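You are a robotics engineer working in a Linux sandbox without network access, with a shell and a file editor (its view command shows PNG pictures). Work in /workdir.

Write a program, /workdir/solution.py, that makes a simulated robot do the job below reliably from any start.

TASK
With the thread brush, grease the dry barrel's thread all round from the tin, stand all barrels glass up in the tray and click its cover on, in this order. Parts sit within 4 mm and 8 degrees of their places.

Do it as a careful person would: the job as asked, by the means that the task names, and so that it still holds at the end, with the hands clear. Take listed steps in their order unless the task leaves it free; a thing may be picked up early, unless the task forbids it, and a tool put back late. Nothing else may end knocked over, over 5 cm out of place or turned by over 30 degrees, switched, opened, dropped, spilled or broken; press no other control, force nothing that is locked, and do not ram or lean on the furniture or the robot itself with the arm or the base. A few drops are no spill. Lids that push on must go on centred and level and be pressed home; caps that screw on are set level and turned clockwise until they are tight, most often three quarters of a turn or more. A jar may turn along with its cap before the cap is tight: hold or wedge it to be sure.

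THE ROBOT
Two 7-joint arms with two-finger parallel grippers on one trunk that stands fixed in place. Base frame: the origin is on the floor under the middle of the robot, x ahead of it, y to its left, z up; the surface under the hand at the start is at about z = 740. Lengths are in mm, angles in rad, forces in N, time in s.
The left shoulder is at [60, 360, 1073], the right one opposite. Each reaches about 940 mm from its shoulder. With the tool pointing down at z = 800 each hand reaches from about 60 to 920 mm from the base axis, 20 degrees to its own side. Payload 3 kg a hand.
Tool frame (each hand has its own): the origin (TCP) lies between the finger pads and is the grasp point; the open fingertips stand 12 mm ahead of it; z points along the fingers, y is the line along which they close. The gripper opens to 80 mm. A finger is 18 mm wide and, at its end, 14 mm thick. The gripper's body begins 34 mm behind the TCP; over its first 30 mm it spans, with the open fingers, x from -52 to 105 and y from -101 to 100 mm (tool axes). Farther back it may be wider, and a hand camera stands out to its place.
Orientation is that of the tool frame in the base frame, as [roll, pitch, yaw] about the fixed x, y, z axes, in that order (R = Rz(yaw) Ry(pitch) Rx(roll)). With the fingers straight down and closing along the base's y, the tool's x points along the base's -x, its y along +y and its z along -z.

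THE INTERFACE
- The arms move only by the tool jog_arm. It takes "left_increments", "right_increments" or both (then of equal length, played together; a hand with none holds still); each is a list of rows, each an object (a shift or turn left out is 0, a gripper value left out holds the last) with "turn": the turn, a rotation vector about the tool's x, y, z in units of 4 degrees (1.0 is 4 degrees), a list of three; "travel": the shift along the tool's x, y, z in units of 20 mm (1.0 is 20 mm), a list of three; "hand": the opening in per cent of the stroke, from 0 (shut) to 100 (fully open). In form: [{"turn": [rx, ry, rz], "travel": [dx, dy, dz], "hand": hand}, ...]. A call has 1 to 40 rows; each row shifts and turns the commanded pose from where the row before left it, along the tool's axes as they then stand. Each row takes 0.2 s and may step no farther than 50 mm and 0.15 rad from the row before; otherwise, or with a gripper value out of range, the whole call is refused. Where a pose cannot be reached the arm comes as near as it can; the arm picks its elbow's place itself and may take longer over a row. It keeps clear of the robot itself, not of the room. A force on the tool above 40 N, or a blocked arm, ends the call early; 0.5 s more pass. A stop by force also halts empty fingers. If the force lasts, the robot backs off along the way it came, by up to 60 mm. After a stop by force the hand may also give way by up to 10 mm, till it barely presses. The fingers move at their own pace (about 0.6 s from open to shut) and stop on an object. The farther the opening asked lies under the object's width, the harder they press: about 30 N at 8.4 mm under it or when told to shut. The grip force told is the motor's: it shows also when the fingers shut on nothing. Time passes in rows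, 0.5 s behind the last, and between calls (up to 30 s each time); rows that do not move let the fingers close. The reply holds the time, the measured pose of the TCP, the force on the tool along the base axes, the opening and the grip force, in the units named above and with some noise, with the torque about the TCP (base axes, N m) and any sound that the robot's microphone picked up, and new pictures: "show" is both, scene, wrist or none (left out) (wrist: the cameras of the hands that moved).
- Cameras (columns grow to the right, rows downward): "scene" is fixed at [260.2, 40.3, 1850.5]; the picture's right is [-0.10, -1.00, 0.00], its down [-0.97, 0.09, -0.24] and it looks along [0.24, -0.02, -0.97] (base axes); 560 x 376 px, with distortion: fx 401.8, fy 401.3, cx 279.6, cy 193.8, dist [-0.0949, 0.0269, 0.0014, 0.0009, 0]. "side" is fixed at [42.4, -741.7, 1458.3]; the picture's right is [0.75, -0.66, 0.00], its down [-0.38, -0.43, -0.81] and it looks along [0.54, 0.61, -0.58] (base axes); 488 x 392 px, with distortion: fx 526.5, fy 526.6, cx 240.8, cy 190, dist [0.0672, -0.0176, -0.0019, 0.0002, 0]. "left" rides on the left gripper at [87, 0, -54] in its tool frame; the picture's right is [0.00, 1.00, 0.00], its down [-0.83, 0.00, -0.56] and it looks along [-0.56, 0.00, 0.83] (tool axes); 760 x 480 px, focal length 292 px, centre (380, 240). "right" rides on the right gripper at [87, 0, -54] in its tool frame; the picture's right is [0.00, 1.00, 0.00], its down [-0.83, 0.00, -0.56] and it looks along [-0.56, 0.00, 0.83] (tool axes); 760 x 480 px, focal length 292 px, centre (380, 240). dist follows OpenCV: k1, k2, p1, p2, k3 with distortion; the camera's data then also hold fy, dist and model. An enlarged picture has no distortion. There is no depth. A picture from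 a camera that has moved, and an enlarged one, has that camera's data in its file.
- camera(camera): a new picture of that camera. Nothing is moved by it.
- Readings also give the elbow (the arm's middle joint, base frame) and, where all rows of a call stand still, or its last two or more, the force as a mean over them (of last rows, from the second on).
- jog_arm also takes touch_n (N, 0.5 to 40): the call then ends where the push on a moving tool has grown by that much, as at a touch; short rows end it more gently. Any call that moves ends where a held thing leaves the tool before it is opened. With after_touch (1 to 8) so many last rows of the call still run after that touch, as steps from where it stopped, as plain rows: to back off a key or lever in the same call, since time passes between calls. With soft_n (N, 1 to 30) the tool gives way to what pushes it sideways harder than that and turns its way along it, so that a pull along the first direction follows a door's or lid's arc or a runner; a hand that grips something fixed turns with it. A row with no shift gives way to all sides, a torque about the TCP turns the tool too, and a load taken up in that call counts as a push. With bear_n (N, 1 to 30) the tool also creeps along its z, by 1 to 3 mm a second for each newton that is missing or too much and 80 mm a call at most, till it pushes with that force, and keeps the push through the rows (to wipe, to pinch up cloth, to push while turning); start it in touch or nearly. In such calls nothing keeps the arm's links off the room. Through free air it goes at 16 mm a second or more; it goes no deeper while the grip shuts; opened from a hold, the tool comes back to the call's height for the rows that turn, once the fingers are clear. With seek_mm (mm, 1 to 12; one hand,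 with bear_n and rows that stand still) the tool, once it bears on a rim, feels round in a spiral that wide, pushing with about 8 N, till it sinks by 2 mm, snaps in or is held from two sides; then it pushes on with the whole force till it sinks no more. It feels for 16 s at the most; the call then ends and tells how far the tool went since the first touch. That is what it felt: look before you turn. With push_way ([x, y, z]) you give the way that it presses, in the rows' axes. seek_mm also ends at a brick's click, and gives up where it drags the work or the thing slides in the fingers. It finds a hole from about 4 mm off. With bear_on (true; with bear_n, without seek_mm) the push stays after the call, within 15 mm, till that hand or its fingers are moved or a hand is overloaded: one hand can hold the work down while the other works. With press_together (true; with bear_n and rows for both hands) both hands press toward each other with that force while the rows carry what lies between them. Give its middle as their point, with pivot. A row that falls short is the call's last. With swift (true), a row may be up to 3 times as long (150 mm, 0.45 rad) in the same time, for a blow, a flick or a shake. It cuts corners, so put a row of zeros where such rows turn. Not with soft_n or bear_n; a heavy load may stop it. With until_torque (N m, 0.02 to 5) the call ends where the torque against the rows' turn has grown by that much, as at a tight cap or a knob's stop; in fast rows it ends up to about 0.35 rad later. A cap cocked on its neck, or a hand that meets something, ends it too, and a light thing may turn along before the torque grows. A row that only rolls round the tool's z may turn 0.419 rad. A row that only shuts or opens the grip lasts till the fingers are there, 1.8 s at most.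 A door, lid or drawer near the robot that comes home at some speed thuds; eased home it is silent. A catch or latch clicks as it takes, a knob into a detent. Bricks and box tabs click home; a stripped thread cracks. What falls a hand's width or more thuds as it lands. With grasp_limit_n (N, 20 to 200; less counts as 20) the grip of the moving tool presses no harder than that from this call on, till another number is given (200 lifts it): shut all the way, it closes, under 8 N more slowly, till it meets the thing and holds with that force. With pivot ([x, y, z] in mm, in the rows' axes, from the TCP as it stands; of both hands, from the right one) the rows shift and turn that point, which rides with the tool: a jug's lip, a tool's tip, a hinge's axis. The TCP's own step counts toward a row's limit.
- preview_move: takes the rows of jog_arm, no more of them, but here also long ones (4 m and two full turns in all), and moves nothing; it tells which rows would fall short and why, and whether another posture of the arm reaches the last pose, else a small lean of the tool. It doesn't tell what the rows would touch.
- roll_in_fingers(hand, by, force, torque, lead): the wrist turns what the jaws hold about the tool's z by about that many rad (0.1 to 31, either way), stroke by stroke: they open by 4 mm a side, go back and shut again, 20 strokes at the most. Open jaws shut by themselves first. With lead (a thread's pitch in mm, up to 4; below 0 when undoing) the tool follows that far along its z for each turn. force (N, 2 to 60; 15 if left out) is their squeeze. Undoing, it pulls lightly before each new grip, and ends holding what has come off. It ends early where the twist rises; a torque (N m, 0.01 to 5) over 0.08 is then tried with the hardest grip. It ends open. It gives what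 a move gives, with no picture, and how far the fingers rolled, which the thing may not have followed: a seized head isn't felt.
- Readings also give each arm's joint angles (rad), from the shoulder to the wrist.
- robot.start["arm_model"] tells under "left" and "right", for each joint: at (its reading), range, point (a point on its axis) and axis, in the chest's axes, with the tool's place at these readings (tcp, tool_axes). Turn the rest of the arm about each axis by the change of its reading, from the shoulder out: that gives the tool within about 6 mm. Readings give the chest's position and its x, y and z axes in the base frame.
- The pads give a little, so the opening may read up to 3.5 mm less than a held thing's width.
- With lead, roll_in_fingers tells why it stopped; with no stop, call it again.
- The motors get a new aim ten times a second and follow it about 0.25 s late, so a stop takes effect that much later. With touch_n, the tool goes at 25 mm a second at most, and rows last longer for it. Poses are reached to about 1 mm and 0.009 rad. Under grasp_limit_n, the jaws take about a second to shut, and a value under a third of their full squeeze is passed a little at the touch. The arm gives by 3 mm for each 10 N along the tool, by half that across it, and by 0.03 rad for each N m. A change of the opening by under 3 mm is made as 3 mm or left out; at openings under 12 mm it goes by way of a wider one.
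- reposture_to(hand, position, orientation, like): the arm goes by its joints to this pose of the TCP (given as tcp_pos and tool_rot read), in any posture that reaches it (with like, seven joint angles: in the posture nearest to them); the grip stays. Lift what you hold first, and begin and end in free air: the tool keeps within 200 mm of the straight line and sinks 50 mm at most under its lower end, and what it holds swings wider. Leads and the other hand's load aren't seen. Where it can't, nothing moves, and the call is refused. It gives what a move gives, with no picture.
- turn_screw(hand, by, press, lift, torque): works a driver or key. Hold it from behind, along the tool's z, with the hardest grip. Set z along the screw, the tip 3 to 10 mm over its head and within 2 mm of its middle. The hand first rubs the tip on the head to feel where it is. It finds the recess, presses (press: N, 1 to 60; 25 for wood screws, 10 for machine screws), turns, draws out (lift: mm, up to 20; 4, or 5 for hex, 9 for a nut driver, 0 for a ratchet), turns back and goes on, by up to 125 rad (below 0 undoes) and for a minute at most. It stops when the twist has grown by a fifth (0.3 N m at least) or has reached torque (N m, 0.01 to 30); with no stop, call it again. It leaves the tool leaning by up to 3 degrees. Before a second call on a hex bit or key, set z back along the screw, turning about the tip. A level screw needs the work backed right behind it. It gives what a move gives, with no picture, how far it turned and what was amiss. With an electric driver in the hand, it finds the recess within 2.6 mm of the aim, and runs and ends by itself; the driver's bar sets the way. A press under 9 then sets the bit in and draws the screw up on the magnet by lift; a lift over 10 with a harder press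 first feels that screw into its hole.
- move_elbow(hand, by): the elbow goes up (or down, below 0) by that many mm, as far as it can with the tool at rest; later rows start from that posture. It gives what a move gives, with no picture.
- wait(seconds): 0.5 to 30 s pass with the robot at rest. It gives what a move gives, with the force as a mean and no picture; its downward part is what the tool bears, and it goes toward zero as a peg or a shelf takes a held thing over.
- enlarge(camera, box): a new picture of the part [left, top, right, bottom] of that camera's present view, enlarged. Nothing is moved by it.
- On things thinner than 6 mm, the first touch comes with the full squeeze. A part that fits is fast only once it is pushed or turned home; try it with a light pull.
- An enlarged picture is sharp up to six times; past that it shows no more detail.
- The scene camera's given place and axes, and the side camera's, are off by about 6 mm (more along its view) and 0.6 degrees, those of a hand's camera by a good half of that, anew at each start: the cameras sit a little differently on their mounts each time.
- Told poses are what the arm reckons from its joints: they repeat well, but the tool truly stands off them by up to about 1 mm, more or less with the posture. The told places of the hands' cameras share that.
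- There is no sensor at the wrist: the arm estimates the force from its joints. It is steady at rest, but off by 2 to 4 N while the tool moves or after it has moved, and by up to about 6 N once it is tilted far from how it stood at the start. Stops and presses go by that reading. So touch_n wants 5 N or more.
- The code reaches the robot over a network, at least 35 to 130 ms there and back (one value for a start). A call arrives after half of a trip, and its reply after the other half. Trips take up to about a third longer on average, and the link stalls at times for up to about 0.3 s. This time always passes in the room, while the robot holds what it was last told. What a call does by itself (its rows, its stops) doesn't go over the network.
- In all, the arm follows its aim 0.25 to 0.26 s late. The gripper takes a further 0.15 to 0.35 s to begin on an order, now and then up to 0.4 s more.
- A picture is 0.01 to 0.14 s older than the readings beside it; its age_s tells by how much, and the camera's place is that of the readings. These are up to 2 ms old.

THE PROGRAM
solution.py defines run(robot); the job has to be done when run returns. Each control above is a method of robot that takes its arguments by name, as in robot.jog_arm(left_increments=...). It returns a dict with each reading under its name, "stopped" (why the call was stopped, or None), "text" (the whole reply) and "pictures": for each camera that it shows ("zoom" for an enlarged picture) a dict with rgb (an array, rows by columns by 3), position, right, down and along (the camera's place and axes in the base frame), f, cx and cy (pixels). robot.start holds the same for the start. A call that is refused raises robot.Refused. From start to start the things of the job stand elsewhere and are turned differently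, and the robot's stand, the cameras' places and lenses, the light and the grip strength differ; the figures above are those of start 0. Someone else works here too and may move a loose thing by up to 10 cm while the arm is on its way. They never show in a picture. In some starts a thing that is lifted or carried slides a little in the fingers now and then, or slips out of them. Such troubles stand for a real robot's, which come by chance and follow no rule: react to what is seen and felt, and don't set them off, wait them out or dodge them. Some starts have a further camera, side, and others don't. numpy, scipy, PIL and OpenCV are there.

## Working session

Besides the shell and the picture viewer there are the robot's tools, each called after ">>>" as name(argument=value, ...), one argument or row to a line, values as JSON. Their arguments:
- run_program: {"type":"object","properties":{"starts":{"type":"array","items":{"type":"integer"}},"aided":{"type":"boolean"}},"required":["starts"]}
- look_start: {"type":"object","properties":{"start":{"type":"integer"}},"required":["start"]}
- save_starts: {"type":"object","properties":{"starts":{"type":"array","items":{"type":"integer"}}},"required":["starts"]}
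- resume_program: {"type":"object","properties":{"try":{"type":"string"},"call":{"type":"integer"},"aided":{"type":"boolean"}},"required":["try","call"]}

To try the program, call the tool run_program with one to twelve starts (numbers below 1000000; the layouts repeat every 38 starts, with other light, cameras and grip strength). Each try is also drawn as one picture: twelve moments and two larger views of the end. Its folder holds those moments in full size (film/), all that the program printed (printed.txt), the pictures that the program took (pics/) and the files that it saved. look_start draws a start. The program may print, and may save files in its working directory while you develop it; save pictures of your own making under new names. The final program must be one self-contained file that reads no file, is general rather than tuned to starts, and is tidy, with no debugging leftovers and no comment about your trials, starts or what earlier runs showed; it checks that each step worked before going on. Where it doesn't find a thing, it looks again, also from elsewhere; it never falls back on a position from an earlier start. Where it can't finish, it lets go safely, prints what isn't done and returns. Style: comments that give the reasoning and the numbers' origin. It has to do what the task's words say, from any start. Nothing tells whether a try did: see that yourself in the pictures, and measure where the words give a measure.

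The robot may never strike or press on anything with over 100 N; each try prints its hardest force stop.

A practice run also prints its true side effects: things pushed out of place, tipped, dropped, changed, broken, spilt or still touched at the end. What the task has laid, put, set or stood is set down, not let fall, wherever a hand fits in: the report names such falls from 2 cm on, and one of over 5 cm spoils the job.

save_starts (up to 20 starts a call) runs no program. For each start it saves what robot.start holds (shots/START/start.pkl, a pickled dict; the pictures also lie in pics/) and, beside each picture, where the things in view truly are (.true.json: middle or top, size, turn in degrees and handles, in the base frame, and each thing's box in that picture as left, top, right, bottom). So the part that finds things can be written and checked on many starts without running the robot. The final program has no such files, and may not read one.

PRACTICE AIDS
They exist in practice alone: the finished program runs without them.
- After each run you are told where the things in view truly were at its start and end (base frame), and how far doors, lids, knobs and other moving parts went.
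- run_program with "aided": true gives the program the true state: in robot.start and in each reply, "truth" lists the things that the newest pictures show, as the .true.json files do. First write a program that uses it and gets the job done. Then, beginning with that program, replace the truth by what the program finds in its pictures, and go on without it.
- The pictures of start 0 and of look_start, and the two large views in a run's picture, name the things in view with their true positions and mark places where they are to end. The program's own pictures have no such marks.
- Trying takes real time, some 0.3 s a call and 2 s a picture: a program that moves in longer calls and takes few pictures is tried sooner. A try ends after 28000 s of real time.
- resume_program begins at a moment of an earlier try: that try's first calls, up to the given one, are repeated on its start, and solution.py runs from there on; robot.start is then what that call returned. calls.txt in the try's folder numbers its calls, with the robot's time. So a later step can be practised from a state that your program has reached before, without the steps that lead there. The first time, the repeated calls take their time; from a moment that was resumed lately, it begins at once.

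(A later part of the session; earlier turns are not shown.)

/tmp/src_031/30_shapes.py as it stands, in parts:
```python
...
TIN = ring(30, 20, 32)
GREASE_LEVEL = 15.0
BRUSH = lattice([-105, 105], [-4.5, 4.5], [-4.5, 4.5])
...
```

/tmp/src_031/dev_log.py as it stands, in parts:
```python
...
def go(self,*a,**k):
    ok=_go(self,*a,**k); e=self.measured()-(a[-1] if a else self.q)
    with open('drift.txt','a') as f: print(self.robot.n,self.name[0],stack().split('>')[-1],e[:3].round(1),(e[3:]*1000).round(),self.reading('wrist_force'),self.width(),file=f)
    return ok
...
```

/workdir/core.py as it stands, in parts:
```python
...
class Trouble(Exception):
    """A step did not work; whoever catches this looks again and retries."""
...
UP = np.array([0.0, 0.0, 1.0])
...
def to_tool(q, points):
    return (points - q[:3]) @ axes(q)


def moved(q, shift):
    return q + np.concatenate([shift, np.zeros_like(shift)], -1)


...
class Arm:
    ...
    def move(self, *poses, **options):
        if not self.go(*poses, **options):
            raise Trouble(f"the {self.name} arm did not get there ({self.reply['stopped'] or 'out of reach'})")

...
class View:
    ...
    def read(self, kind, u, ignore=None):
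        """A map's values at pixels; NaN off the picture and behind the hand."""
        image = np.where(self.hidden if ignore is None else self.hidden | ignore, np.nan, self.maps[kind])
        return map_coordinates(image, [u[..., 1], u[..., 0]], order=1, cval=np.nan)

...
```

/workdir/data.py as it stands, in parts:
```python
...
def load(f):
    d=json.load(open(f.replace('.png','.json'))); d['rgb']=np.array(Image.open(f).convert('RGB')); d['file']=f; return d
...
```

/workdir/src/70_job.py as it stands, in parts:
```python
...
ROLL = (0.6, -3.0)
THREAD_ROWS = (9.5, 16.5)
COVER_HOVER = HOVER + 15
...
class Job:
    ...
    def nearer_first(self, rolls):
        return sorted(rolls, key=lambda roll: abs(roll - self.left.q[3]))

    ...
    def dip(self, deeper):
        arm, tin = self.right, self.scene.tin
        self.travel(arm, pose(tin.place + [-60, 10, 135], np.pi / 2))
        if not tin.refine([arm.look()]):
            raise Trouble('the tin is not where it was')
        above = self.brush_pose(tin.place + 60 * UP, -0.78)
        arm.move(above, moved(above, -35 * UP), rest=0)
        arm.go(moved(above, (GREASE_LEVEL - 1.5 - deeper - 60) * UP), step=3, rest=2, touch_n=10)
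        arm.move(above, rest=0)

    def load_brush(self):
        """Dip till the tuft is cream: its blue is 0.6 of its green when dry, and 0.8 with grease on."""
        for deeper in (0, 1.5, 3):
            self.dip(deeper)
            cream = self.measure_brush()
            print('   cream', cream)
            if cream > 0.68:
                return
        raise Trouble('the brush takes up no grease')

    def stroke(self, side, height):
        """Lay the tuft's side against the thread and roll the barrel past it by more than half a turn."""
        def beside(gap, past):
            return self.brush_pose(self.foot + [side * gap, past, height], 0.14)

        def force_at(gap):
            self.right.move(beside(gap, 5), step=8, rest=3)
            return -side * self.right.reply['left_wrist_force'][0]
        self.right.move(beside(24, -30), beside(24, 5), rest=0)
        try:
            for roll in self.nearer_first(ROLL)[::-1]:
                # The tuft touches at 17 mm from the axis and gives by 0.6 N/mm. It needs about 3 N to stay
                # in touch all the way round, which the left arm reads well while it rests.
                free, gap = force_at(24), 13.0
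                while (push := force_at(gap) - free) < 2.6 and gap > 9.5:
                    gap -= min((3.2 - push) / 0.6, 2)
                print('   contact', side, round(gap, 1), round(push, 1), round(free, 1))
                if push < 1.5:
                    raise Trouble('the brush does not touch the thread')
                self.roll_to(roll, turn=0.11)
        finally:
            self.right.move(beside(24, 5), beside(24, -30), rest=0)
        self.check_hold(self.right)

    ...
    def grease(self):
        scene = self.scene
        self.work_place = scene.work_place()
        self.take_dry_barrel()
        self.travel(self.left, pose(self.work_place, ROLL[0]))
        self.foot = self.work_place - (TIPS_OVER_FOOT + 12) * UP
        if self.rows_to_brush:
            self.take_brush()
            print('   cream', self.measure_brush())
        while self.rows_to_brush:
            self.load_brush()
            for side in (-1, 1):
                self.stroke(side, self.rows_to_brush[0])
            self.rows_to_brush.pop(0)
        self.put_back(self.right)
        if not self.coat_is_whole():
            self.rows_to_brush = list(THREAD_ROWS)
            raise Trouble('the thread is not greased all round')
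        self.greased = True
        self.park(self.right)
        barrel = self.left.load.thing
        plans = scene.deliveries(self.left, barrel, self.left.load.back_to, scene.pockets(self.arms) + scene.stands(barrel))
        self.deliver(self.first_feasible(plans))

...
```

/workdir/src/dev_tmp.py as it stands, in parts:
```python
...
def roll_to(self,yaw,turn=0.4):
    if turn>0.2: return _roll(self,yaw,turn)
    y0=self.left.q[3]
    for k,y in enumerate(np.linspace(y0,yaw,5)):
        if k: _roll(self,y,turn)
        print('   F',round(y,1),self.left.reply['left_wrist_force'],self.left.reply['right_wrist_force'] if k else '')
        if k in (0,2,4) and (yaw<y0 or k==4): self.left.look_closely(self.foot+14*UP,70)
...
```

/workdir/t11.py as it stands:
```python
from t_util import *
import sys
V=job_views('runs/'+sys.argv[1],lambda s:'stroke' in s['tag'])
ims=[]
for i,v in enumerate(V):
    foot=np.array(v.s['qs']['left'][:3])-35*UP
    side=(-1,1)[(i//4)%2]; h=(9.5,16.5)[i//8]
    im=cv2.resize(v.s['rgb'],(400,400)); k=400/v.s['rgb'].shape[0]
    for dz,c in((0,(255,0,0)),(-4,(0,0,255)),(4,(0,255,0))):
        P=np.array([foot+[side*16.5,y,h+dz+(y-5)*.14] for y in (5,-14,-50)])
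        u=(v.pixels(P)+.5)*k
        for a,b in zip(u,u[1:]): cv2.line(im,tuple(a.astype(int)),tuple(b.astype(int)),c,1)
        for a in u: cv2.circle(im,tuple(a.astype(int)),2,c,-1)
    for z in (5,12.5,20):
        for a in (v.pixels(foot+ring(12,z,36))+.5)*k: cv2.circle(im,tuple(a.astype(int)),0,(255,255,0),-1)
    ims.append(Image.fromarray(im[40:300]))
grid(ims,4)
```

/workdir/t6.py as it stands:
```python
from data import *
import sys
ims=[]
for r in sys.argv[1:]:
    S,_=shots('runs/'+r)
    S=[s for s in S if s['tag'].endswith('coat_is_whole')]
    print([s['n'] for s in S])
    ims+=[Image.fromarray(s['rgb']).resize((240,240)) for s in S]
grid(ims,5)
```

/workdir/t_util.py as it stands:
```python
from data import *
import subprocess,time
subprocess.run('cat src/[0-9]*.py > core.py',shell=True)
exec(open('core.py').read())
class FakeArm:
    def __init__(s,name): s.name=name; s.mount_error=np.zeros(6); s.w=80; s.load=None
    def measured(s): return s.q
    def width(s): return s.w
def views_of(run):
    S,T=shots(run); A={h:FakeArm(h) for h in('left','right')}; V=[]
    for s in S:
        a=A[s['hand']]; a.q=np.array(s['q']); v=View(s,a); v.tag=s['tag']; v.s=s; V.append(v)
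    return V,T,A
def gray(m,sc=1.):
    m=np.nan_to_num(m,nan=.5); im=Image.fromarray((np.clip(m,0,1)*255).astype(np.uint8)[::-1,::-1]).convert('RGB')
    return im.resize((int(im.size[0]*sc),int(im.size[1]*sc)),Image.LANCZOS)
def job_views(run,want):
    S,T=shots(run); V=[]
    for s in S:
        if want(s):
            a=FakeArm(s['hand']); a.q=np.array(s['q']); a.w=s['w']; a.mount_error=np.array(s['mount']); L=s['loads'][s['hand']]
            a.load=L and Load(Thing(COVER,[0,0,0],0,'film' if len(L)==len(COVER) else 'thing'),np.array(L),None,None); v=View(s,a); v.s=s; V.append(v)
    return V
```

View /workdir/view/a.png

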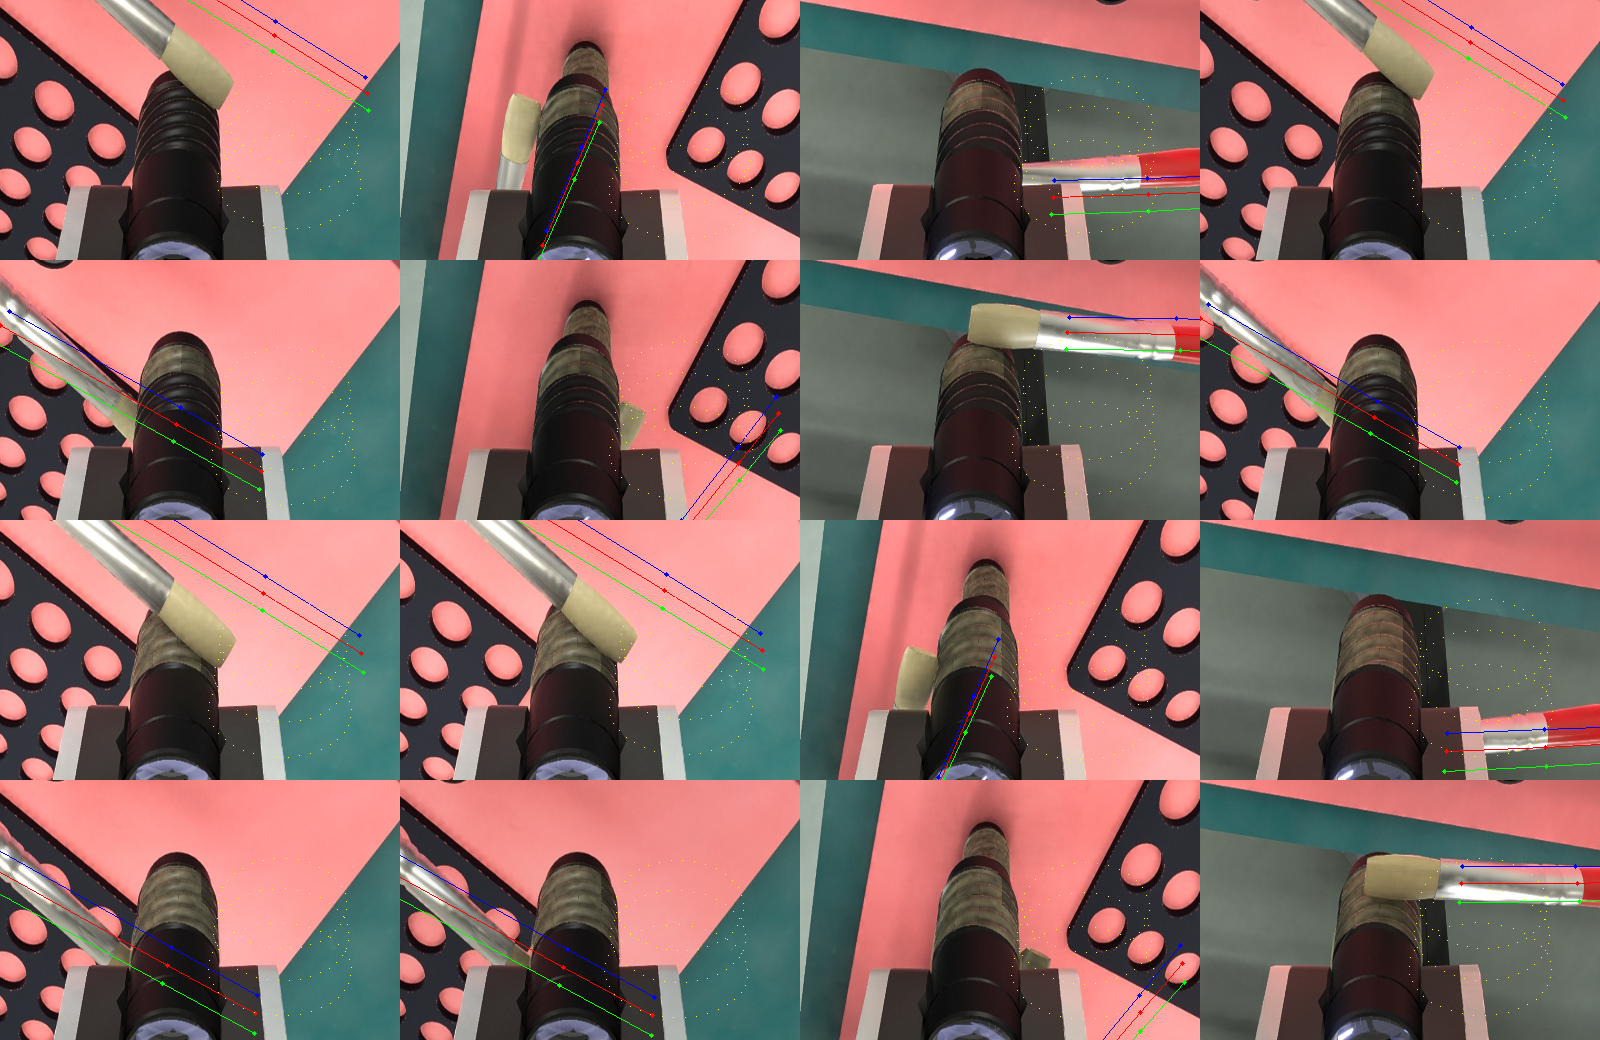

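```bash
cd /workdir && sed -i "s|im=cv2.resize(v.s\['rgb'\],(400,400)); k=400/v.s\['rgb'\].shape\[0\]|im=cv2.resize(v.s['rgb'],(400,400)); k=400/np.array(v.s['rgb'].shape[1::-1]); print(v.s['rgb'].shape,end='')|" t11.py && python3 t11.py 042_start77
```

```text
(480, 760, 3)(480, 760, 3)(480, 760, 3)(480, 760, 3)(480, 760, 3)(480, 760, 3)(480, 760, 3)(480, 760, 3)(480, 760, 3)(480, 760, 3)(480, 760, 3)(480, 760, 3)(480, 760, 3)(480, 760, 3)(480, 760, 3)(480, 760, 3)
```

View /workdir/view/a.png

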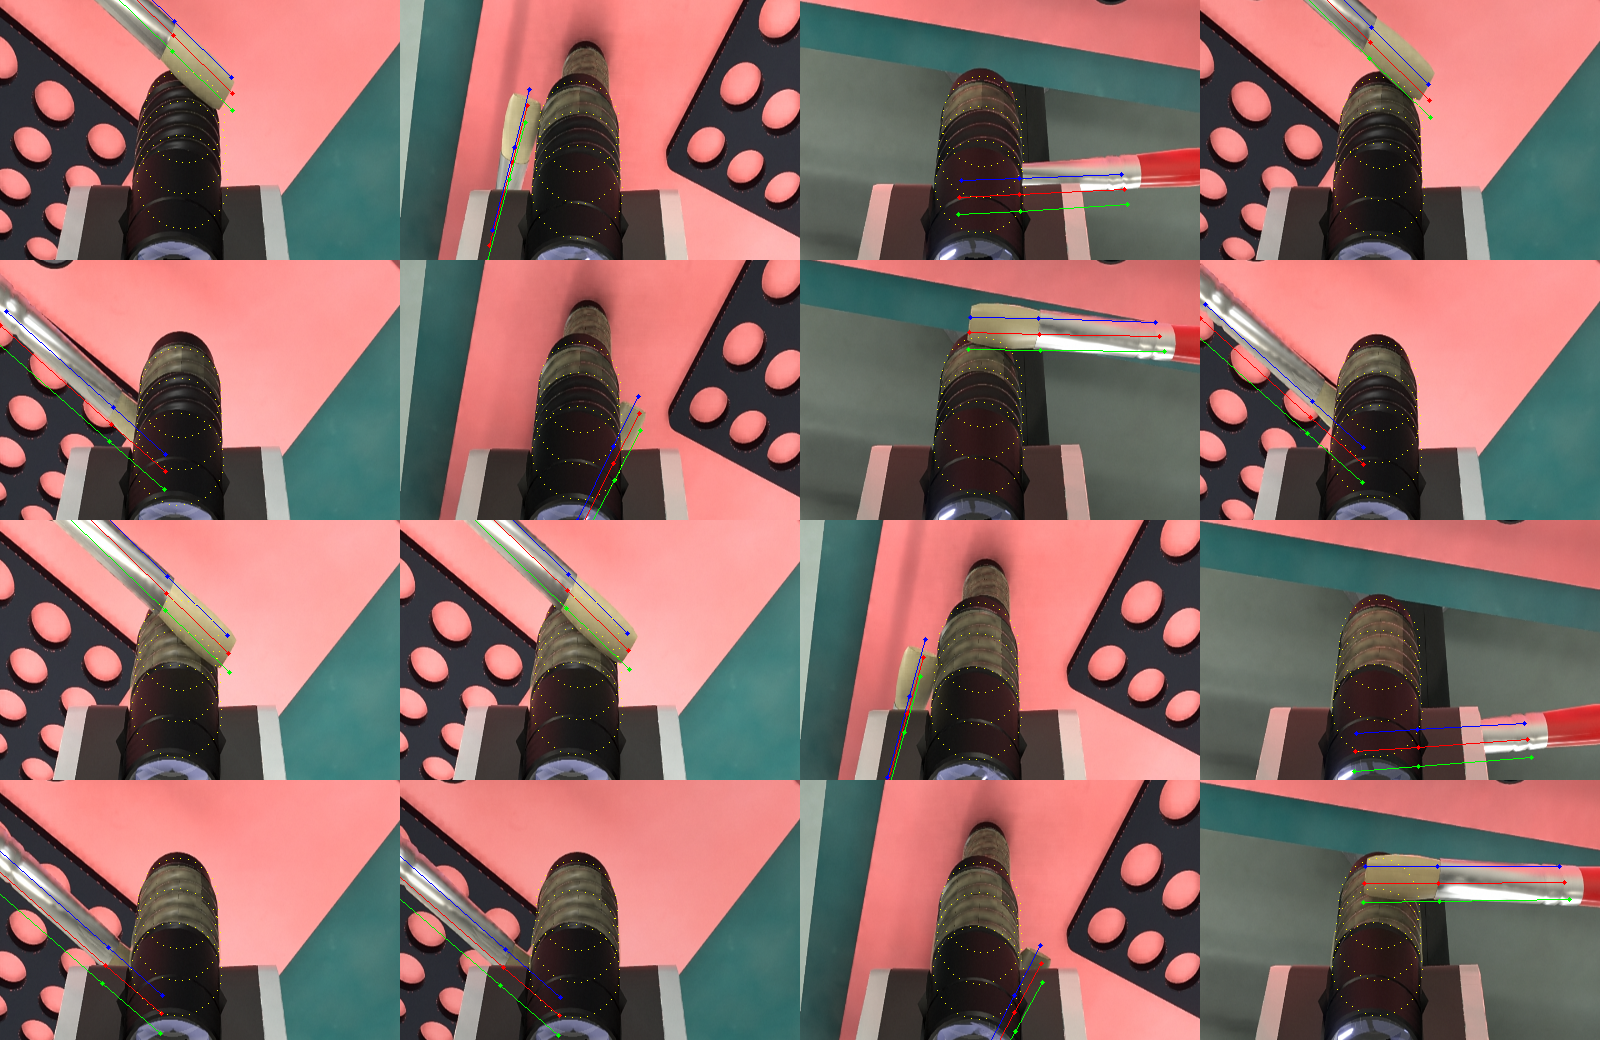

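```bash
cd /workdir && cat > t12.py <<'EOF'
from t_util import *
import sys,json
L=json.load(open('runs/'+sys.argv[1]+'/log.json'))['log']
for s in L:
    if s['loads']['right']:
        T={t['name']:t for t in s['truth']}
        b=T.get('thread brush'); d=T.get('dry barrel')
        ql,qr=np.array(s['qs']['left']),np.array(s['qs']['right'])
        print(s['n'],s['tag'].split('>')[-2:][0][:8],'L',ql[:4].round(1),'R',qr[:3].round(1),(qr[3:]*1000).round(), b and (to_tool(qr,np.array(b['centre'])).round(1),b['tilt']), d and (np.array(d['centre'])-ql[:3]).round(1))
print([t for t in L[-8]['truth']])
EOF
python3 t12.py 042_start77
```

```text
63 grease L [544.5  94.1 860.2   0.6] R [544.6 -85.6 827.8] [1569.  436.    2.] (array([-32.8,   0.7,  13.9]), 2) [ -1.5  -0.1 -17.2]
65 grease L [544.1  93.4 859.8  -3. ] R [544.6 -85.6 827.8] [1569.  436.    2.] (array([-32.8,   0.7,  13.9]), 2) [  0.9   0.6 -16.8]
67 load_bru L [544.1  93.4 859.8  -3. ] R [ 594.1 -198.5  887.8] [1568.    2.    4.] (array([-33.5,   0.2,  14.9]), 23) [  0.9   1.6 -16.8]
73 load_bru L [544.   93.6 859.5  -3. ] R [544.1 -86.3 827.4] [1573.  431.    2.] (array([-33.2,   0. ,  12.4]), 4) [  1.    1.4 -16.5]
75 load_bru L [543.9  94.1 859.6   0.6] R [544.1 -86.3 827.4] [1573.  431.    2.] (array([-34.1,   0. ,  12.8]), 4) [ -0.9  -0.1 -16.6]
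81 stroke L [543.9  94.1 859.6   0.6] R [534.  -40.4 812.2] [1580.  518.   -4.] (array([-33.1,   1.7,  13.4]), 9) [  0.1  -0.1 -16.6]
84 stroke L [544.2  93.6 860.6  -1.2] R [534.  -40.4 812.2] [1580.  518.   -4.] (array([-34. ,   1.7,  13.9]), 8) [ -0.2   1.4 -16.6]
87 stroke L [544.3  93.3 859.4  -3. ] R [534.  -40.4 812.2] [1580.  518.   -4.] (array([-33.5,   0.7,  14.7]), 8) [  0.7   0.7 -16.4]
95 stroke L [543.4  94.  860.3   0.6] R [532.9 -40.1 812.8] [1578.  515.    4.] (array([-32.6,   1.6,  13.6]), 8) [ -1.4   0.  -16.3]
102 stroke L [543.4  94.  860.3   0.6] R [553.6 -40.5 812.3] [1570.  518.   -6.] (array([-33.2,  -0.3,  13.5]), 8) [ -2.4   0.  -17.3]
105 stroke L [543.9  93.9 860.7  -1.2] R [553.6 -40.5 812.3] [1570.  518.   -6.] (array([-32.3,  -1.3,  13. ]), 8) [ -0.9   2.1 -16.7]
108 stroke L [544.2  93.5 859.9  -3. ] R [553.6 -40.5 812.3] [1570.  518.   -6.] (array([-33.2,  -2.3,  13.5]), 8) [  0.8   0.5 -16.9]
116 stroke L [544.7  93.6 860.1   0.6] R [555.9 -40.7 812.1] [1562.  517.    4.] (array([-33.8,   0.2,  14.8]), 7) [ -0.7   0.4 -17.1]
119 load_bru L [544.7  93.6 860.1   0.6] R [ 595.8 -197.5  887.7] [1575.   -3.    2.] (array([-32.5,   0.7,  14.6]), 23) [ -0.7   0.4 -17.1]
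125 load_bru L [544.5  94.  859.9   0.6] R [545.4 -86.4 824.2] [1570.  424.    2.] (array([-33.4,   0.4,  12. ]), 5) [ -0.5   0.  -16.9]
127 load_bru L [544.1  94.  860.4  -3. ] R [545.4 -86.4 824.2] [1570.  424.    2.] (array([-33.4,   0.4,  12. ]), 5) [  0.9   1.  -17.4]
137 stroke L [544.3  93.2 860.    0.6] R [533.2 -40.  819.3] [1582.  496.   -2.] (array([-33.5,   0.8,  11.6]), 9) [ -1.3  -0.2 -17. ]
141 stroke L [544.3  93.2 860.    0.6] R [531.2 -39.5 819.3] [1578.  490.   -0.] (array([-34. ,   1. ,  11.7]), 9) [ -0.3  -0.2 -17. ]
144 stroke L [543.7  93.1 860.4  -1.2] R [531.2 -39.5 819.3] [1578.  490.   -0.] (array([-33.5,   1. ,  12.6]), 9) [ -0.7   0.9 -17.4]
147 stroke L [544.1  94.1 860.2  -3. ] R [531.2 -39.5 819.3] [1578.  490.   -0.] (array([-34. ,  -0. ,  11.7]), 9) [  0.9   0.9 -17.2]
157 stroke L [544.1  93.4 860.    0.6] R [555.3 -39.6 819.6] [1559.  492.    2.] (array([-33.5,  -0.3,  12.9]), 8) [ -1.1   0.6 -17. ]
161 stroke L [544.1  93.4 860.    0.6] R [555.3 -39.8 819.1] [1563.  498.    3.] (array([-33.8,  -0.4,  12.8]), 8) [ -1.1   0.6 -17. ]
164 stroke L [544.   93.3 860.2  -1.2] R [555.3 -39.8 819.1] [1563.  498.    3.] (array([-33.8,  -0.4,  12.8]), 8) [ -1.    1.7 -17.2]
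167 stroke L [544.1  94.1 859.9  -3. ] R [555.3 -39.8 819.1] [1563.  498.    3.] (array([-33.8,  -1.4,  12.8]), 8) [  0.9   0.9 -16.9]
[{'name': 'thread brush', 'centre': [556.0, -4.0, 824.0], 'size': [210.0, 9.0, 8.0], 'yaw': 88.0, 'tilt': 8, 'foot_top_z': [805.0, 843.0]}, {'name': 'dry barrel', 'centre': [543.0, 94.0, 843.0], 'size': [24.0, 24.0, 36.0], 'yaw': 165.0, 'tilt': 2, 'foot_top_z': [824.0, 861.0]}, {'name': 'small blister tray', 'centre': [793.0, -234.0, 763.0], 'size': [188.0, 98.0, 22.0], 'yaw': -89.0, 'tilt': 0, 'foot_top_z': [752.0, 774.0]}, {'name': 'finished barrel', 'centre': [667.0, -81.0, 770.0], 'size': [24.0, 24.0, 36.0], 'yaw': 109.0, 'tilt': 0, 'foot_top_z': [752.0, 788.0]}, {'name': 'finished barrel', 'centre': [577.0, -9.0, 770.0], 'size': [24.0, 24.0, 36.0], 'yaw': -152.0, 'tilt': 0, 'foot_top_z': [752.0, 788.0]}, {'name': 'finished barrel', 'centre': [770.0, 167.0, 770.0], 'size': [24.0, 24.0, 36.0], 'yaw': -98.0, 'tilt': 0, 'foot_top_z': [752.0, 788.0]}, {'name': 'finished barrel', 'centre': [787.0, -88.0, 770.0], 'size': [24.0, 24.0, 36.0], 'yaw': -14.0, 'tilt': 0, 'foot_top_z': [752.0, 788.0]}, {'name': 'finished barrel', 'centre': [561.0, 48.0, 770.0], 'size': [24.0, 24.0, 36.0], 'yaw': -52.0, 'tilt': 0, 'foot_top_z': [752.0, 788.0]}, {'name': 'finished barrel', 'centre': [816.0, 125.0, 770.0], 'size': [24.0, 24.0, 36.0], 'yaw': -46.0, 'tilt': 0, 'foot_top_z': [752.0, 788.0]}, {'name': 'finished barrel', 'centre': [736.0, -60.0, 770.0], 'size': [24.0, 24.0, 36.0], 'yaw': -74.0, 'tilt': 0, 'foot_top_z': [752.0, 788.0]}, {'name': 'small clear cover', 'centre': [734.0, -534.0, 762.0], 'size': [195.0, 105.0, 45.0], 'yaw': 94.0, 'tilt': 0, 'foot_top_z': [740.0, 785.0]}, {'name': 'grease tin', 'centre': [654.0, -207.0, 762.0], 'size': [61.0, 61.0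, 20.0], 'yaw': -96.0, 'tilt': 0, 'foot_top_z': [752.0, 772.0]}, {'name': 'lot hole plate', 'centre': [725.0, 65.0, 754.0], 'size': [103.0, 205.0, 4.0], 'yaw': -94.0, 'tilt': 0, 'foot_top_z': [752.0, 756.0]}, {'name': 'tray leaflet', 'centre': [1000.0, -141.0, 873.0], 'size': [420.0, 193.0, 265.0], 'yaw': -84.0, 'tilt': 0, 'foot_top_z': [740.0, 1005.0]}]
```

```bash
cd /workdir && python3 - <<'EOF'
p='src/70_job.py'; s=open(p).read()
s=s.replace("THREAD_ROWS = (9.5, 16.5)","THREAD_ROWS = (10.5, 17.5)")
s=s.replace("""        self.right.move(beside(24, -30), beside(24, 5), rest=0)
        try:
            for roll in self.nearer_first(ROLL)[::-1]:
""","""        # A roll that pulls along the brush draws the tuft down by 2.5 mm, so the one that pushes comes first.
        start, end = ROLL[::side]
        self.roll_to(start)
        self.right.move(beside(24, -30), beside(24, 5), rest=0)
        try:
            for roll in (end, start):
""")
s=s.replace("""            self.load_brush()
            for side in (-1, 1):
                self.stroke(side, self.rows_to_brush[0])
""","""            for side in (-1, 1):
                self.load_brush()
                self.stroke(side, self.rows_to_brush[0])
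""")
open(p,'w').write(s)
EOF
cat > src/dev_s2.py <<'EOF'

_coat=Job.coat_is_whole
def coat(self):
    _coat(self); raise SystemExit
Job.coat_is_whole=coat
_run2=run
def run(robot):
    try: _run2(robot)
    except SystemExit: pass
EOF
cat src/dev_log.py src/dev_s2.py > src/dev_tmp.py; ./mk.sh dev_tmp.py
```

```text
(no output)
```

>>> run_program(
  starts=[77,128,90,93],
  aided=true,
)

```text
start 77: the program ran to its end; ended at 299 s after 141 calls; force stops 0; side effects: tu dry is still touched; picture: runs/043_start77/film.png
truly, at the start (base frame, mm): thread brush middle [570.0, -195.0, 774.0], turned 90.0 degrees; dry barrel middle [508.0, -169.0, 770.0], turned 128.0 degrees; small blister tray middle [793.0, -234.0, 763.0], turned -89.0 degrees; finished barrel middle [667.0, -81.0, 770.0], turned 109.0 degrees; finished barrel middle [577.0, -9.0, 770.0], turned -152.0 degrees; finished barrel middle [770.0, 167.0, 770.0], turned -98.0 degrees; finished barrel middle [787.0, -88.0, 770.0], turned -14.0 degrees; finished barrel middle [561.0, 48.0, 770.0], turned -52.0 degrees; finished barrel middle [816.0, 125.0, 770.0], turned -46.0 degrees; finished barrel middle [736.0, -60.0, 770.0], turned -74.0 degrees; small clear cover middle [734.0, -534.0, 762.0], turned 94.0 degrees; grease tin middle [654.0, -207.0, 762.0], turned -96.0 degrees; lot hole plate middle [725.0, 65.0, 754.0], turned -94.0 degrees
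truly, at the end (base frame, mm): thread brush middle [571.0, -196.0, 774.0], turned 90.0 degrees; dry barrel middle [545.0, 96.0, 843.0], turned 3.0 degrees; small blister tray middle [793.0, -234.0, 763.0], turned -89.0 degrees; finished barrel middle [667.0, -81.0, 770.0], turned 109.0 degrees; finished barrel middle [577.0, -9.0, 770.0], turned -152.0 degrees; finished barrel middle [770.0, 167.0, 770.0], turned -98.0 degrees; finished barrel middle [787.0, -88.0, 770.0], turned -14.0 degrees; finished barrel middle [561.0, 48.0, 770.0], turned -52.0 degrees; finished barrel middle [816.0, 125.0, 770.0], turned -46.0 degrees; finished barrel middle [736.0, -60.0, 770.0], turned -74.0 degrees; small clear cover middle [734.0, -534.0, 762.0], turned 94.0 degrees; grease tin middle [654.0, -207.0, 762.0], turned -96.0 degrees; lot hole plate middle [725.0, 65.0, 754.0], turned -94.0 degrees

start 128: the program ran to its end; ended at 417 s after 194 calls; force stops 0; side effects: tu dry is still touched; picture: runs/043_start128/film.png
truly, at the start (base frame, mm): thread brush middle [570.0, -45.0, 774.0], turned 90.0 degrees; dry barrel middle [783.0, 4.0, 770.0], turned -127.0 degrees; small blister tray middle [765.0, -156.0, 763.0], turned 72.0 degrees; finished barrel middle [684.0, 304.0, 770.0], turned 161.0 degrees; finished barrel middle [885.0, 187.0, 752.0], turned -88.0 degrees; finished barrel middle [770.0, 320.0, 770.0], turned 149.0 degrees; finished barrel middle [555.0, 112.0, 770.0], turned -171.0 degrees; finished barrel middle [727.0, 6.0, 770.0], turned -150.0 degrees; finished barrel middle [724.0, 109.0, 770.0], turned -35.0 degrees; finished barrel middle [804.0, 110.0, 770.0], turned -140.0 degrees; small clear cover middle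 [827.0, -385.0, 762.0], turned -167.0 degrees; lot hole plate middle [725.0, 215.0, 754.0], turned -94.0 degrees; grease tin middle [634.0, -117.0, 762.0], turned -93.0 degrees
truly, at the end (base frame, mm): thread brush middle [569.0, -44.0, 774.0], turned 90.0 degrees; dry barrel middle [544.0, 236.0, 843.0], turned 47.0 degrees; small blister tray middle [765.0, -156.0, 763.0], turned 72.0 degrees; finished barrel middle [684.0, 304.0, 770.0], turned 161.0 degrees; finished barrel middle [885.0, 187.0, 752.0], turned -88.0 degrees; finished barrel middle [770.0, 320.0, 770.0], turned 149.0 degrees; finished barrel middle [555.0, 112.0, 770.0], turned -171.0 degrees; finished barrel middle [727.0, 6.0, 770.0], turned -150.0 degrees; finished barrel middle [724.0, 109.0, 770.0], turned -35.0 degrees; finished barrel middle [804.0, 110.0, 770.0], turned -140.0 degrees; small clear cover middle [827.0, -385.0, 762.0], turned -167.0 degrees; lot hole plate middle [725.0, 215.0, 754.0], turned -94.0 degrees; grease tin middle [634.0, -117.0, 762.0], turned -93.0 degrees

start 90: the program ran to its end; ended at 290 s after 142 calls; force stops 0; side effects: tu dry is still touched; picture: runs/043_start90/film.png
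truly, at the start (base frame, mm): thread brush middle [570.0, -45.0, 774.0], turned 90.0 degrees; dry barrel middle [783.0, 4.0, 770.0], turned -127.0 degrees; small blister tray middle [765.0, -156.0, 763.0], turned 72.0 degrees; finished barrel middle [684.0, 304.0, 770.0], turned 161.0 degrees; finished barrel middle [885.0, 187.0, 752.0], turned -88.0 degrees; finished barrel middle [770.0, 320.0, 770.0], turned 149.0 degrees; finished barrel middle [555.0, 112.0, 770.0], turned -171.0 degrees; finished barrel middle [727.0, 6.0, 770.0], turned -150.0 degrees; finished barrel middle [724.0, 109.0, 770.0], turned -35.0 degrees; finished barrel middle [804.0, 110.0, 770.0], turned -140.0 degrees; small clear cover middle [827.0, -385.0, 762.0], turned -167.0 degrees; grease tin middle [634.0, -117.0, 762.0], turned -93.0 degrees; lot hole plate middle [725.0, 215.0, 754.0], turned -94.0 degrees
truly, at the end (base frame, mm): thread brush middle [571.0, -44.0, 774.0], turned 91.0 degrees; dry barrel middle [540.0, 187.0, 842.0], turned 70.0 degrees; small blister tray middle [765.0, -156.0, 763.0], turned 72.0 degrees; finished barrel middle [684.0, 304.0, 770.0], turned 161.0 degrees; finished barrel middle [885.0, 187.0, 752.0], turned -88.0 degrees; finished barrel middle [770.0, 320.0, 770.0], turned 149.0 degrees; finished barrel middle [555.0, 112.0, 770.0], turned -171.0 degrees; finished barrel middle [727.0, 6.0, 770.0], turned -150.0 degrees; finished barrel middle [724.0, 109.0, 770.0], turned -35.0 degrees; finished barrel middle [804.0, 110.0, 770.0], turned -140.0 degrees; small clear cover middle [827.0, -385.0, 762.0], turned -167.0 degrees; grease tin middle [634.0, -117.0, 762.0], turned -93.0 degrees; lot hole plate middle [725.0, 215.0, 754.0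], turned -94.0 degrees

start 93: the program ran to its end; ended at 383 s after 180 calls; force stops 0; side effects: tu dry is still touched; picture: runs/043_start93/film.png
truly, at the start (base frame, mm): thread brush middle [570.0, -195.0, 774.0], turned 90.0 degrees; dry barrel middle [563.0, 107.0, 770.0], turned 53.0 degrees; small blister tray middle [722.0, -136.0, 763.0], turned 168.0 degrees; finished barrel middle [795.0, -5.0, 770.0], turned -23.0 degrees; finished barrel middle [714.0, 174.0, 770.0], turned -177.0 degrees; finished barrel middle [569.0, -32.0, 770.0], turned -165.0 degrees; finished barrel middle [709.0, -23.0, 770.0], turned -51.0 degrees; finished barrel middle [527.0, 22.0, 770.0], turned -16.0 degrees; finished barrel middle [797.0, 160.0, 770.0], turned -30.0 degrees; finished barrel middle [845.0, -8.0, 770.0], turned 44.0 degrees; small clear cover middle [705.0, -540.0, 762.0], turned 25.0 degrees; grease tin middle [640.0, -285.0, 762.0], turned -90.0 degrees; lot hole plate middle [725.0, 65.0, 754.0], turned -94.0 degrees
truly, at the end (base frame, mm): thread brush middle [571.0, -195.0, 774.0], turned 90.0 degrees; dry barrel middle [544.0, 112.0, 843.0], turned -12.0 degrees; small blister tray middle [722.0, -136.0, 763.0], turned 168.0 degrees; finished barrel middle [795.0, -5.0, 770.0], turned -23.0 degrees; finished barrel middle [714.0, 174.0, 770.0], turned -177.0 degrees; finished barrel middle [569.0, -32.0, 770.0], turned -165.0 degrees; finished barrel middle [709.0, -23.0, 770.0], turned -51.0 degrees; finished barrel middle [527.0, 22.0, 770.0], turned -16.0 degrees; finished barrel middle [797.0, 160.0, 770.0], turned -30.0 degrees; finished barrel middle [845.0, -8.0, 770.0], turned 44.0 degrees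; small clear cover middle [705.0, -540.0, 762.0], turned 25.0 degrees; lot hole plate middle [725.0, 65.0, 754.0], turned -94.0 degrees; grease tin middle [640.0, -285.0, 762.0], turned -90.0 degrees
```

```bash
cd /workdir && python3 rep.py 043; for d in runs/043_*; do echo $d $(grep contact $d/out.txt | awk '{printf "%s/%s ", $3,$4}'); grep tuft $d/out.txt | tr '\n' ' '; echo; done; python3 t6.py 043_start77 043_start90 043_start93 043_start128
```

```text
== 043_start77 cream [0.6, 0.82, 0.82, 0.82, 0.82] coat [0.9] tuft 0.77 low 2.4
    [] inplace 0 0
   held 106 thread br [-1.8  0.4 -3.6] tilt 16
== 043_start90 cream [0.6, 0.83, 0.81, 0.81, 0.84] coat [0.88] tuft 0.72 low 2.7
    [] inplace 0 0
   held 39 dry barre [-3.1  0.4  0.7] tilt 1
   held 107 thread br [-2.   0.6 -3.3] tilt 16
== 043_start93 cream [0.6, 0.81, 0.8, 0.82, 0.81] coat [0.95] tuft 0.74 low 0.8
    [] inplace 0 0
  # 135 grease>coat_is_whole>roll_to stopped in row 5 (left hand): the held thing left the tool[]
Starting over from a fresh look: the left arm did not get there (stopped in row 5 (left hand): the held thing left the tool; the commanded pose is now the measured one)
== 043_start128 cream [0.58, 0.81, 0.8, 0.82, 0.8] coat [0.89] tuft 0.75 low 0.4 2.3
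    [] inplace 0 0
  # 150 grease>coat_is_whole>roll_to stopped in row 4 (left hand): the held thing left the tool[]
Starting over from a fresh look: the left arm did not get there (stopped in row 4 (left hand): the held thing left the tool; the commanded pose is now the measured one)
runs/043_start128 11.0/3.7 9.0/3.5 9.0/2.5 13.0/2.9 9.3/3.1 9.7/2.6 11.2/3.9 13.0/2.6
   tuft [ 0.3  0.1 -0.3  2.2] 0.79    tuft [-0.9  0.9  4.8 -0.4] 0.75    tuft [-0.  -0.5  4.7  0.2] 0.76    tuft [-1.  -0.3  4.9 -0.8] 0.76    tuft [ 0.6  1.  -1.   0.4] 0.75 
runs/043_start77 11.0/2.8 11.5/3.2 11.0/3.1 11.0/3.3 9.3/3.1 13.0/2.7 11.0/2.7 11.3/3.1
   tuft [ 0.1  0.1 -1.2  1.4] 0.8    tuft [-0.3 -0.2  5.   0.2] 0.77    tuft [-0.3  0.4  7.6  0.3] 0.77    tuft [ 0.1 -0.   5.2  0.2] 0.77    tuft [-0.  -0.5  4.2 -0.2] 0.77 
runs/043_start90 13.0/2.9 11.0/2.7 11.8/3.3 9.3/3.2 11.0/2.8 9.0/2.6 13.0/2.6 9.0/3.2
   tuft [-0.7 -0.7  0.7  1.7] 0.75    tuft [-0.9 -0.7  6.3  1.1] 0.74    tuft [0.6 0.7 5.2 0.2] 0.73    tuft [-0.3  0.3  5.4 -0. ] 0.74    tuft [ 0.7 -0.6  7.  -0.5] 0.72 
runs/043_start93 9.5/2.8 11.8/3.0 9.2/2.7 11.7/3.0 11.7/3.3 13.0/2.6 9.0/2.7 13.0/2.9
   tuft [ 0.3 -0.2 -1.6  0.8] 0.8    tuft [-0.9  0.5  4.6  0.8] 0.74    tuft [ 1.7  0.1 -5.4 -0.1] 0.76    tuft [-1.8 -1.   0.6 -0.1] 0.77    tuft [ 0.4 -0.3 -2.8 -0.6] 0.76 
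[133, 135, 137, 139, 141]
[134, 136, 138, 140, 142]
[134, 172, 174, 176, 178, 180]
[147, 149, 186, 188, 190, 192, 194]
```

View /workdir/view/a.png

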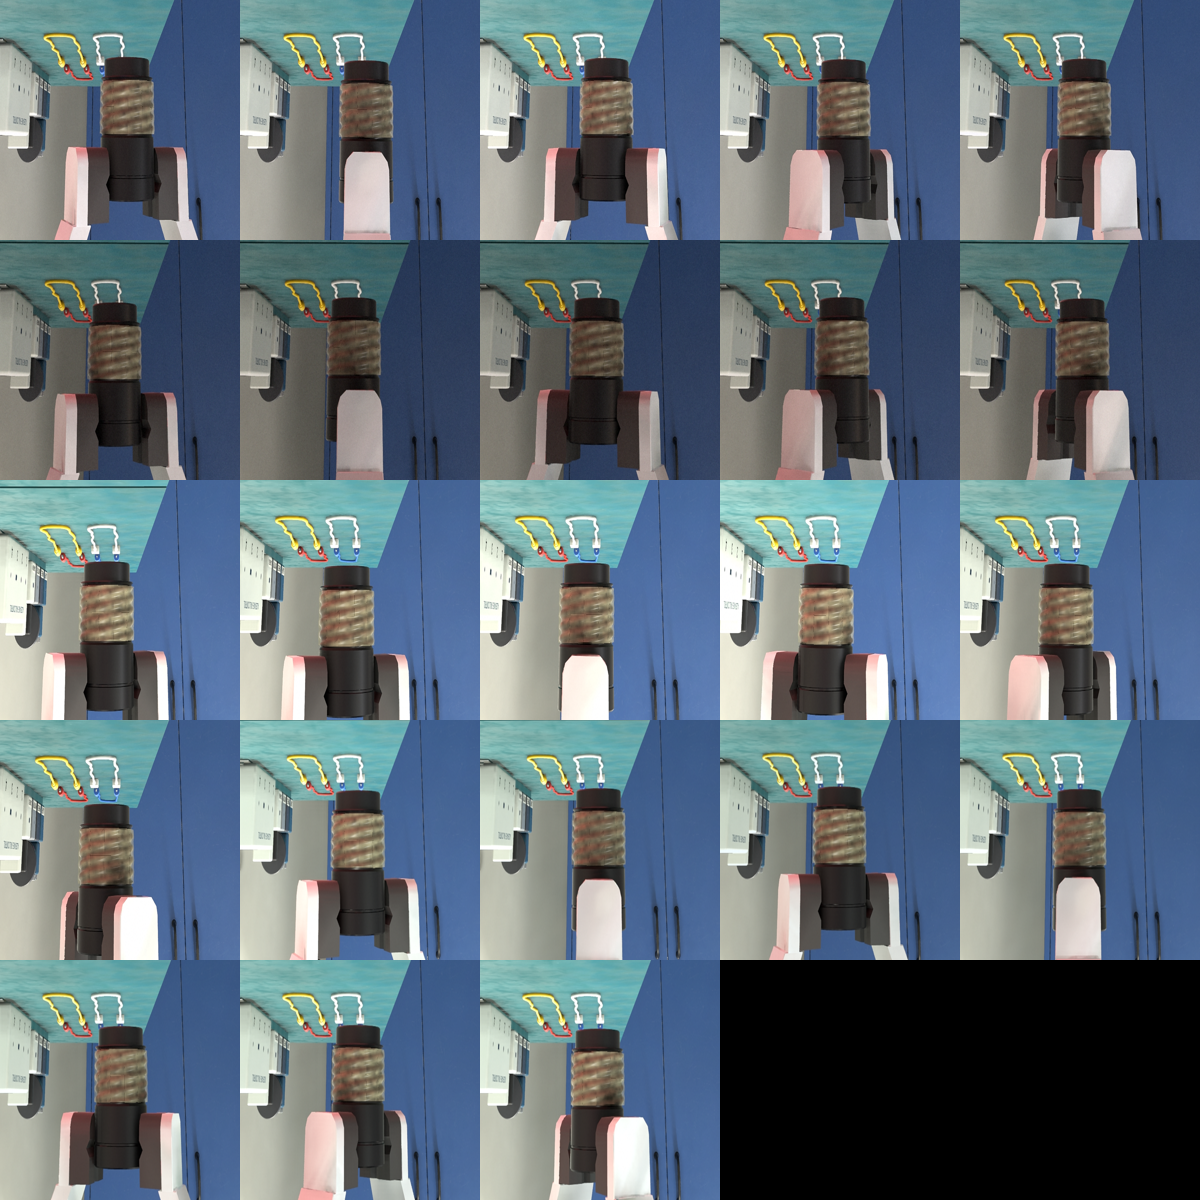

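```bash
cd /workdir && awk '$1>=128 && $1<=138' runs/043_start93/drift.txt; echo; awk '$1>=142 && $1<=152' runs/043_start128/drift.txt; sed -n '30,40p;133,137p' runs/043_start93/calls.txt | cut -c1-150; sed -n '150,152p' runs/043_start128/calls.txt | cut -c1-150; grep -l "left the tool" runs/*/out.txt; grep -h "left the tool" runs/0[3-4]*/out.txt | grep "^  #" | cut -c1-90; grep held runs/043_start128/out.txt | grep barre
```

```text
128 r lower [-0.  -0.5 -0. ] [ 0.  3. -4.] [ 0.7 -1.  -0.5] 7.5
129 r lower [-0.4  0.3  2.3] [ 0. -6. -2.] [-1.  -0.9 -1.1] 7.5
130 r release [0. 0. 0.] [0. 0. 0.] [-0.6 -0.7 -1.6] 26.5
131 r release [ 0.1 -0.2  0.1] [ 0. -2. -0.] [-0.9 -0.9 -2.3] 26.5
132 r travel [-0.1  0.6  0.3] [-2. -2.  4.] [-2.  -1.6 -1.7] 80.1
133 l roll_to [ 0.3 -0.1  0.1] [-7. -1. -2.] [0.6 0.2 1. ] 22.9
135 l roll_to [ 0.4 -0.1  0.1] [-5.  4. -0.] [ 0.5 -0.6  1.6] 0.0
136 r travel [-0.2  0.1  0.3] [-2.  4.  4.] [-0.8 -0.3 -3. ] 80.1
137 r park [ 0.6 -0.2  0.4] [-1. -0.  2.] [-0.4  0.8 -1.1] 80.1
138 l release [-0. -0. -0.] [ 2. -1.  0.] [1.9 0.6 2.3] 32.0

142 r lower [0.6 1.2 3.8] [-2.  1. -1.] [ 0.2 -1.9  0.7] 7.5
143 r release [0. 0. 0.] [0. 0. 0.] [ 0.1 -1.8  0.4] 25.4
144 r release [-0.7 -0.8 -0.6] [0. 0. 0.] [-1.1 -1.6 -1.7] 25.4
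145 r travel [0.4 0.6 0.1] [-0.  4.  2.] [-0.6 -2.7 -0.7] 79.5
146 l roll_to [ 0.  -0.8  0.8] [-6. -0.  2.] [-0.5  0.5  0.6] 23.0
148 l roll_to [-0.2  0.   0.2] [7. 2. 2.] [-1.2 -0.6  2.3] 23.0
150 l roll_to [ 0.2 -0.2  0.4] [194.  -0.   5.] [ 0.1 -0.3  0.6] 0.0
151 r travel [-0.5 -0.3 -1.2] [-4.  3.  5.] [-1.  -1.4 -0.2] 79.5
152 r park [-0.1 -0.1 -1. ] [-2. -0. -2.] [-0.4 -0.1 -0.2] 79.5
30 75.6 s jog_arm
31 79.5 s jog_arm
32 79.6 s camera
33 84.3 s jog_arm
34 88.5 s jog_arm
35 90.4 s jog_arm
36 92.4 s jog_arm
37 94.4 s jog_arm
38 95.4 s jog_arm
39 95.5 s camera
40 98.3 s jog_arm
133 284.0 s jog_arm
134 284.1 s enlarge
135 285.5 s jog_arm
136 290.5 s jog_arm
137 291.9 s jog_arm
150 319.1 s jog_arm
151 324.1 s jog_arm
152 325.6 s jog_arm
runs/022_start42/out.txt
runs/023_start42/out.txt
runs/031_start111/out.txt
runs/031_start42/out.txt
runs/031_start98/out.txt
runs/033_start93/out.txt
runs/037_start53/out.txt
runs/038_start128/out.txt
runs/043_start128/out.txt
runs/043_start93/out.txt
  # 142 seat_next>deliver>travel stopped in row 5 (right hand): the held thing left the to
  # 233 seat_next>take_barrel>take stopped in row 4 (right hand): the held thing left the 
  # 70 grease>load_brush>measure_brush>roll_to stopped in row 11 (left hand): the held thi
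  # 253 seat_next>deliver>travel stopped in row 22 (left hand): the held thing left the to
  # 56 grease>load_brush>dip>travel stopped in row 8 (left hand): the held thing left the 
  # 158 grease>coat_is_whole>roll_to stopped in row 5 (left hand): the held thing left the
  # 104 grease>coat_is_whole>roll_to stopped in row 4 (left hand): the held thing left the
  # 168 seat_next>deliver>travel stopped in row 14 (left hand): the held thing left the to
  # 214 seat_next>deliver>travel stopped in row 7 (left hand): the held thing left the too
  # 390 survey>lift_off_tray>put_back>travel stopped in row 21 (left hand): the held thing
  # 177 grease>measure_brush>roll_to stopped in row 10 (left hand): the held thing left th
  # 268 grease>load_brush>measure_brush>roll_to stopped in row 5 (left hand): the held thi
  # 357 grease>coat_is_whole>roll_to stopped in row 3 (left hand): the held thing left the
  # 150 grease>coat_is_whole>roll_to stopped in row 4 (left hand): the held thing left the
  # 135 grease>coat_is_whole>roll_to stopped in row 5 (left hand): the held thing left the
   held 51 dry barre [ 0.1 -0.1  0.1] tilt 1
   held 53 dry barre [-0.5 -0.7  0.2] tilt 1
   held 61 dry barre [ 0.3 -0.3  0.2] tilt 1
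   held 63 dry barre [ 0.3  0.4 -0.4] tilt 0
   held 83 dry barre [ 0.2 -0.  -0.2] tilt 0
   held 85 dry barre [ 0.5  0.7 -0.6] tilt 0
   held 104 dry barre [0.1 0.2 0.2] tilt 0
   held 106 dry barre [-0.3 -0.3 -0.1] tilt 0
   held 127 dry barre [-0.1  0.2  0. ] tilt 0
   held 129 dry barre [ 0.2 -0.1  0.1] tilt 0
```

```bash
cd /workdir && python3 - <<'EOF'
p='src/70_job.py'; s=open(p).read()
s=s.replace("arm.go(moved(above, (GREASE_LEVEL - 1.5 - deeper - 60) * UP), step=3, rest=2, touch_n=10)","arm.go(moved(above, (GREASE_LEVEL - 1.5 - deeper - 60) * UP), step=3, rest=2, touch_n=10)")
s=s.replace("for deeper in (0, 1.5, 3):","for deeper in (0, 2, 4):")
s=s.replace("""        # A roll that pulls along""","""        if beside(24, 5)[4] < 0.38:  # more upright than that, the right hand would be in the left one's sweep
            raise Trouble('the brush has turned in the fingers')
        # A roll that pulls along""")
open(p,'w').write(s)
p='src/30_shapes.py'; s=open(p).read()
s=s.replace("GREASE_LEVEL = 15.0","GREASE_LEVEL = 17.5")
open(p,'w').write(s)
EOF
./mk.sh dev_log.py
```

```text
(no output)
```

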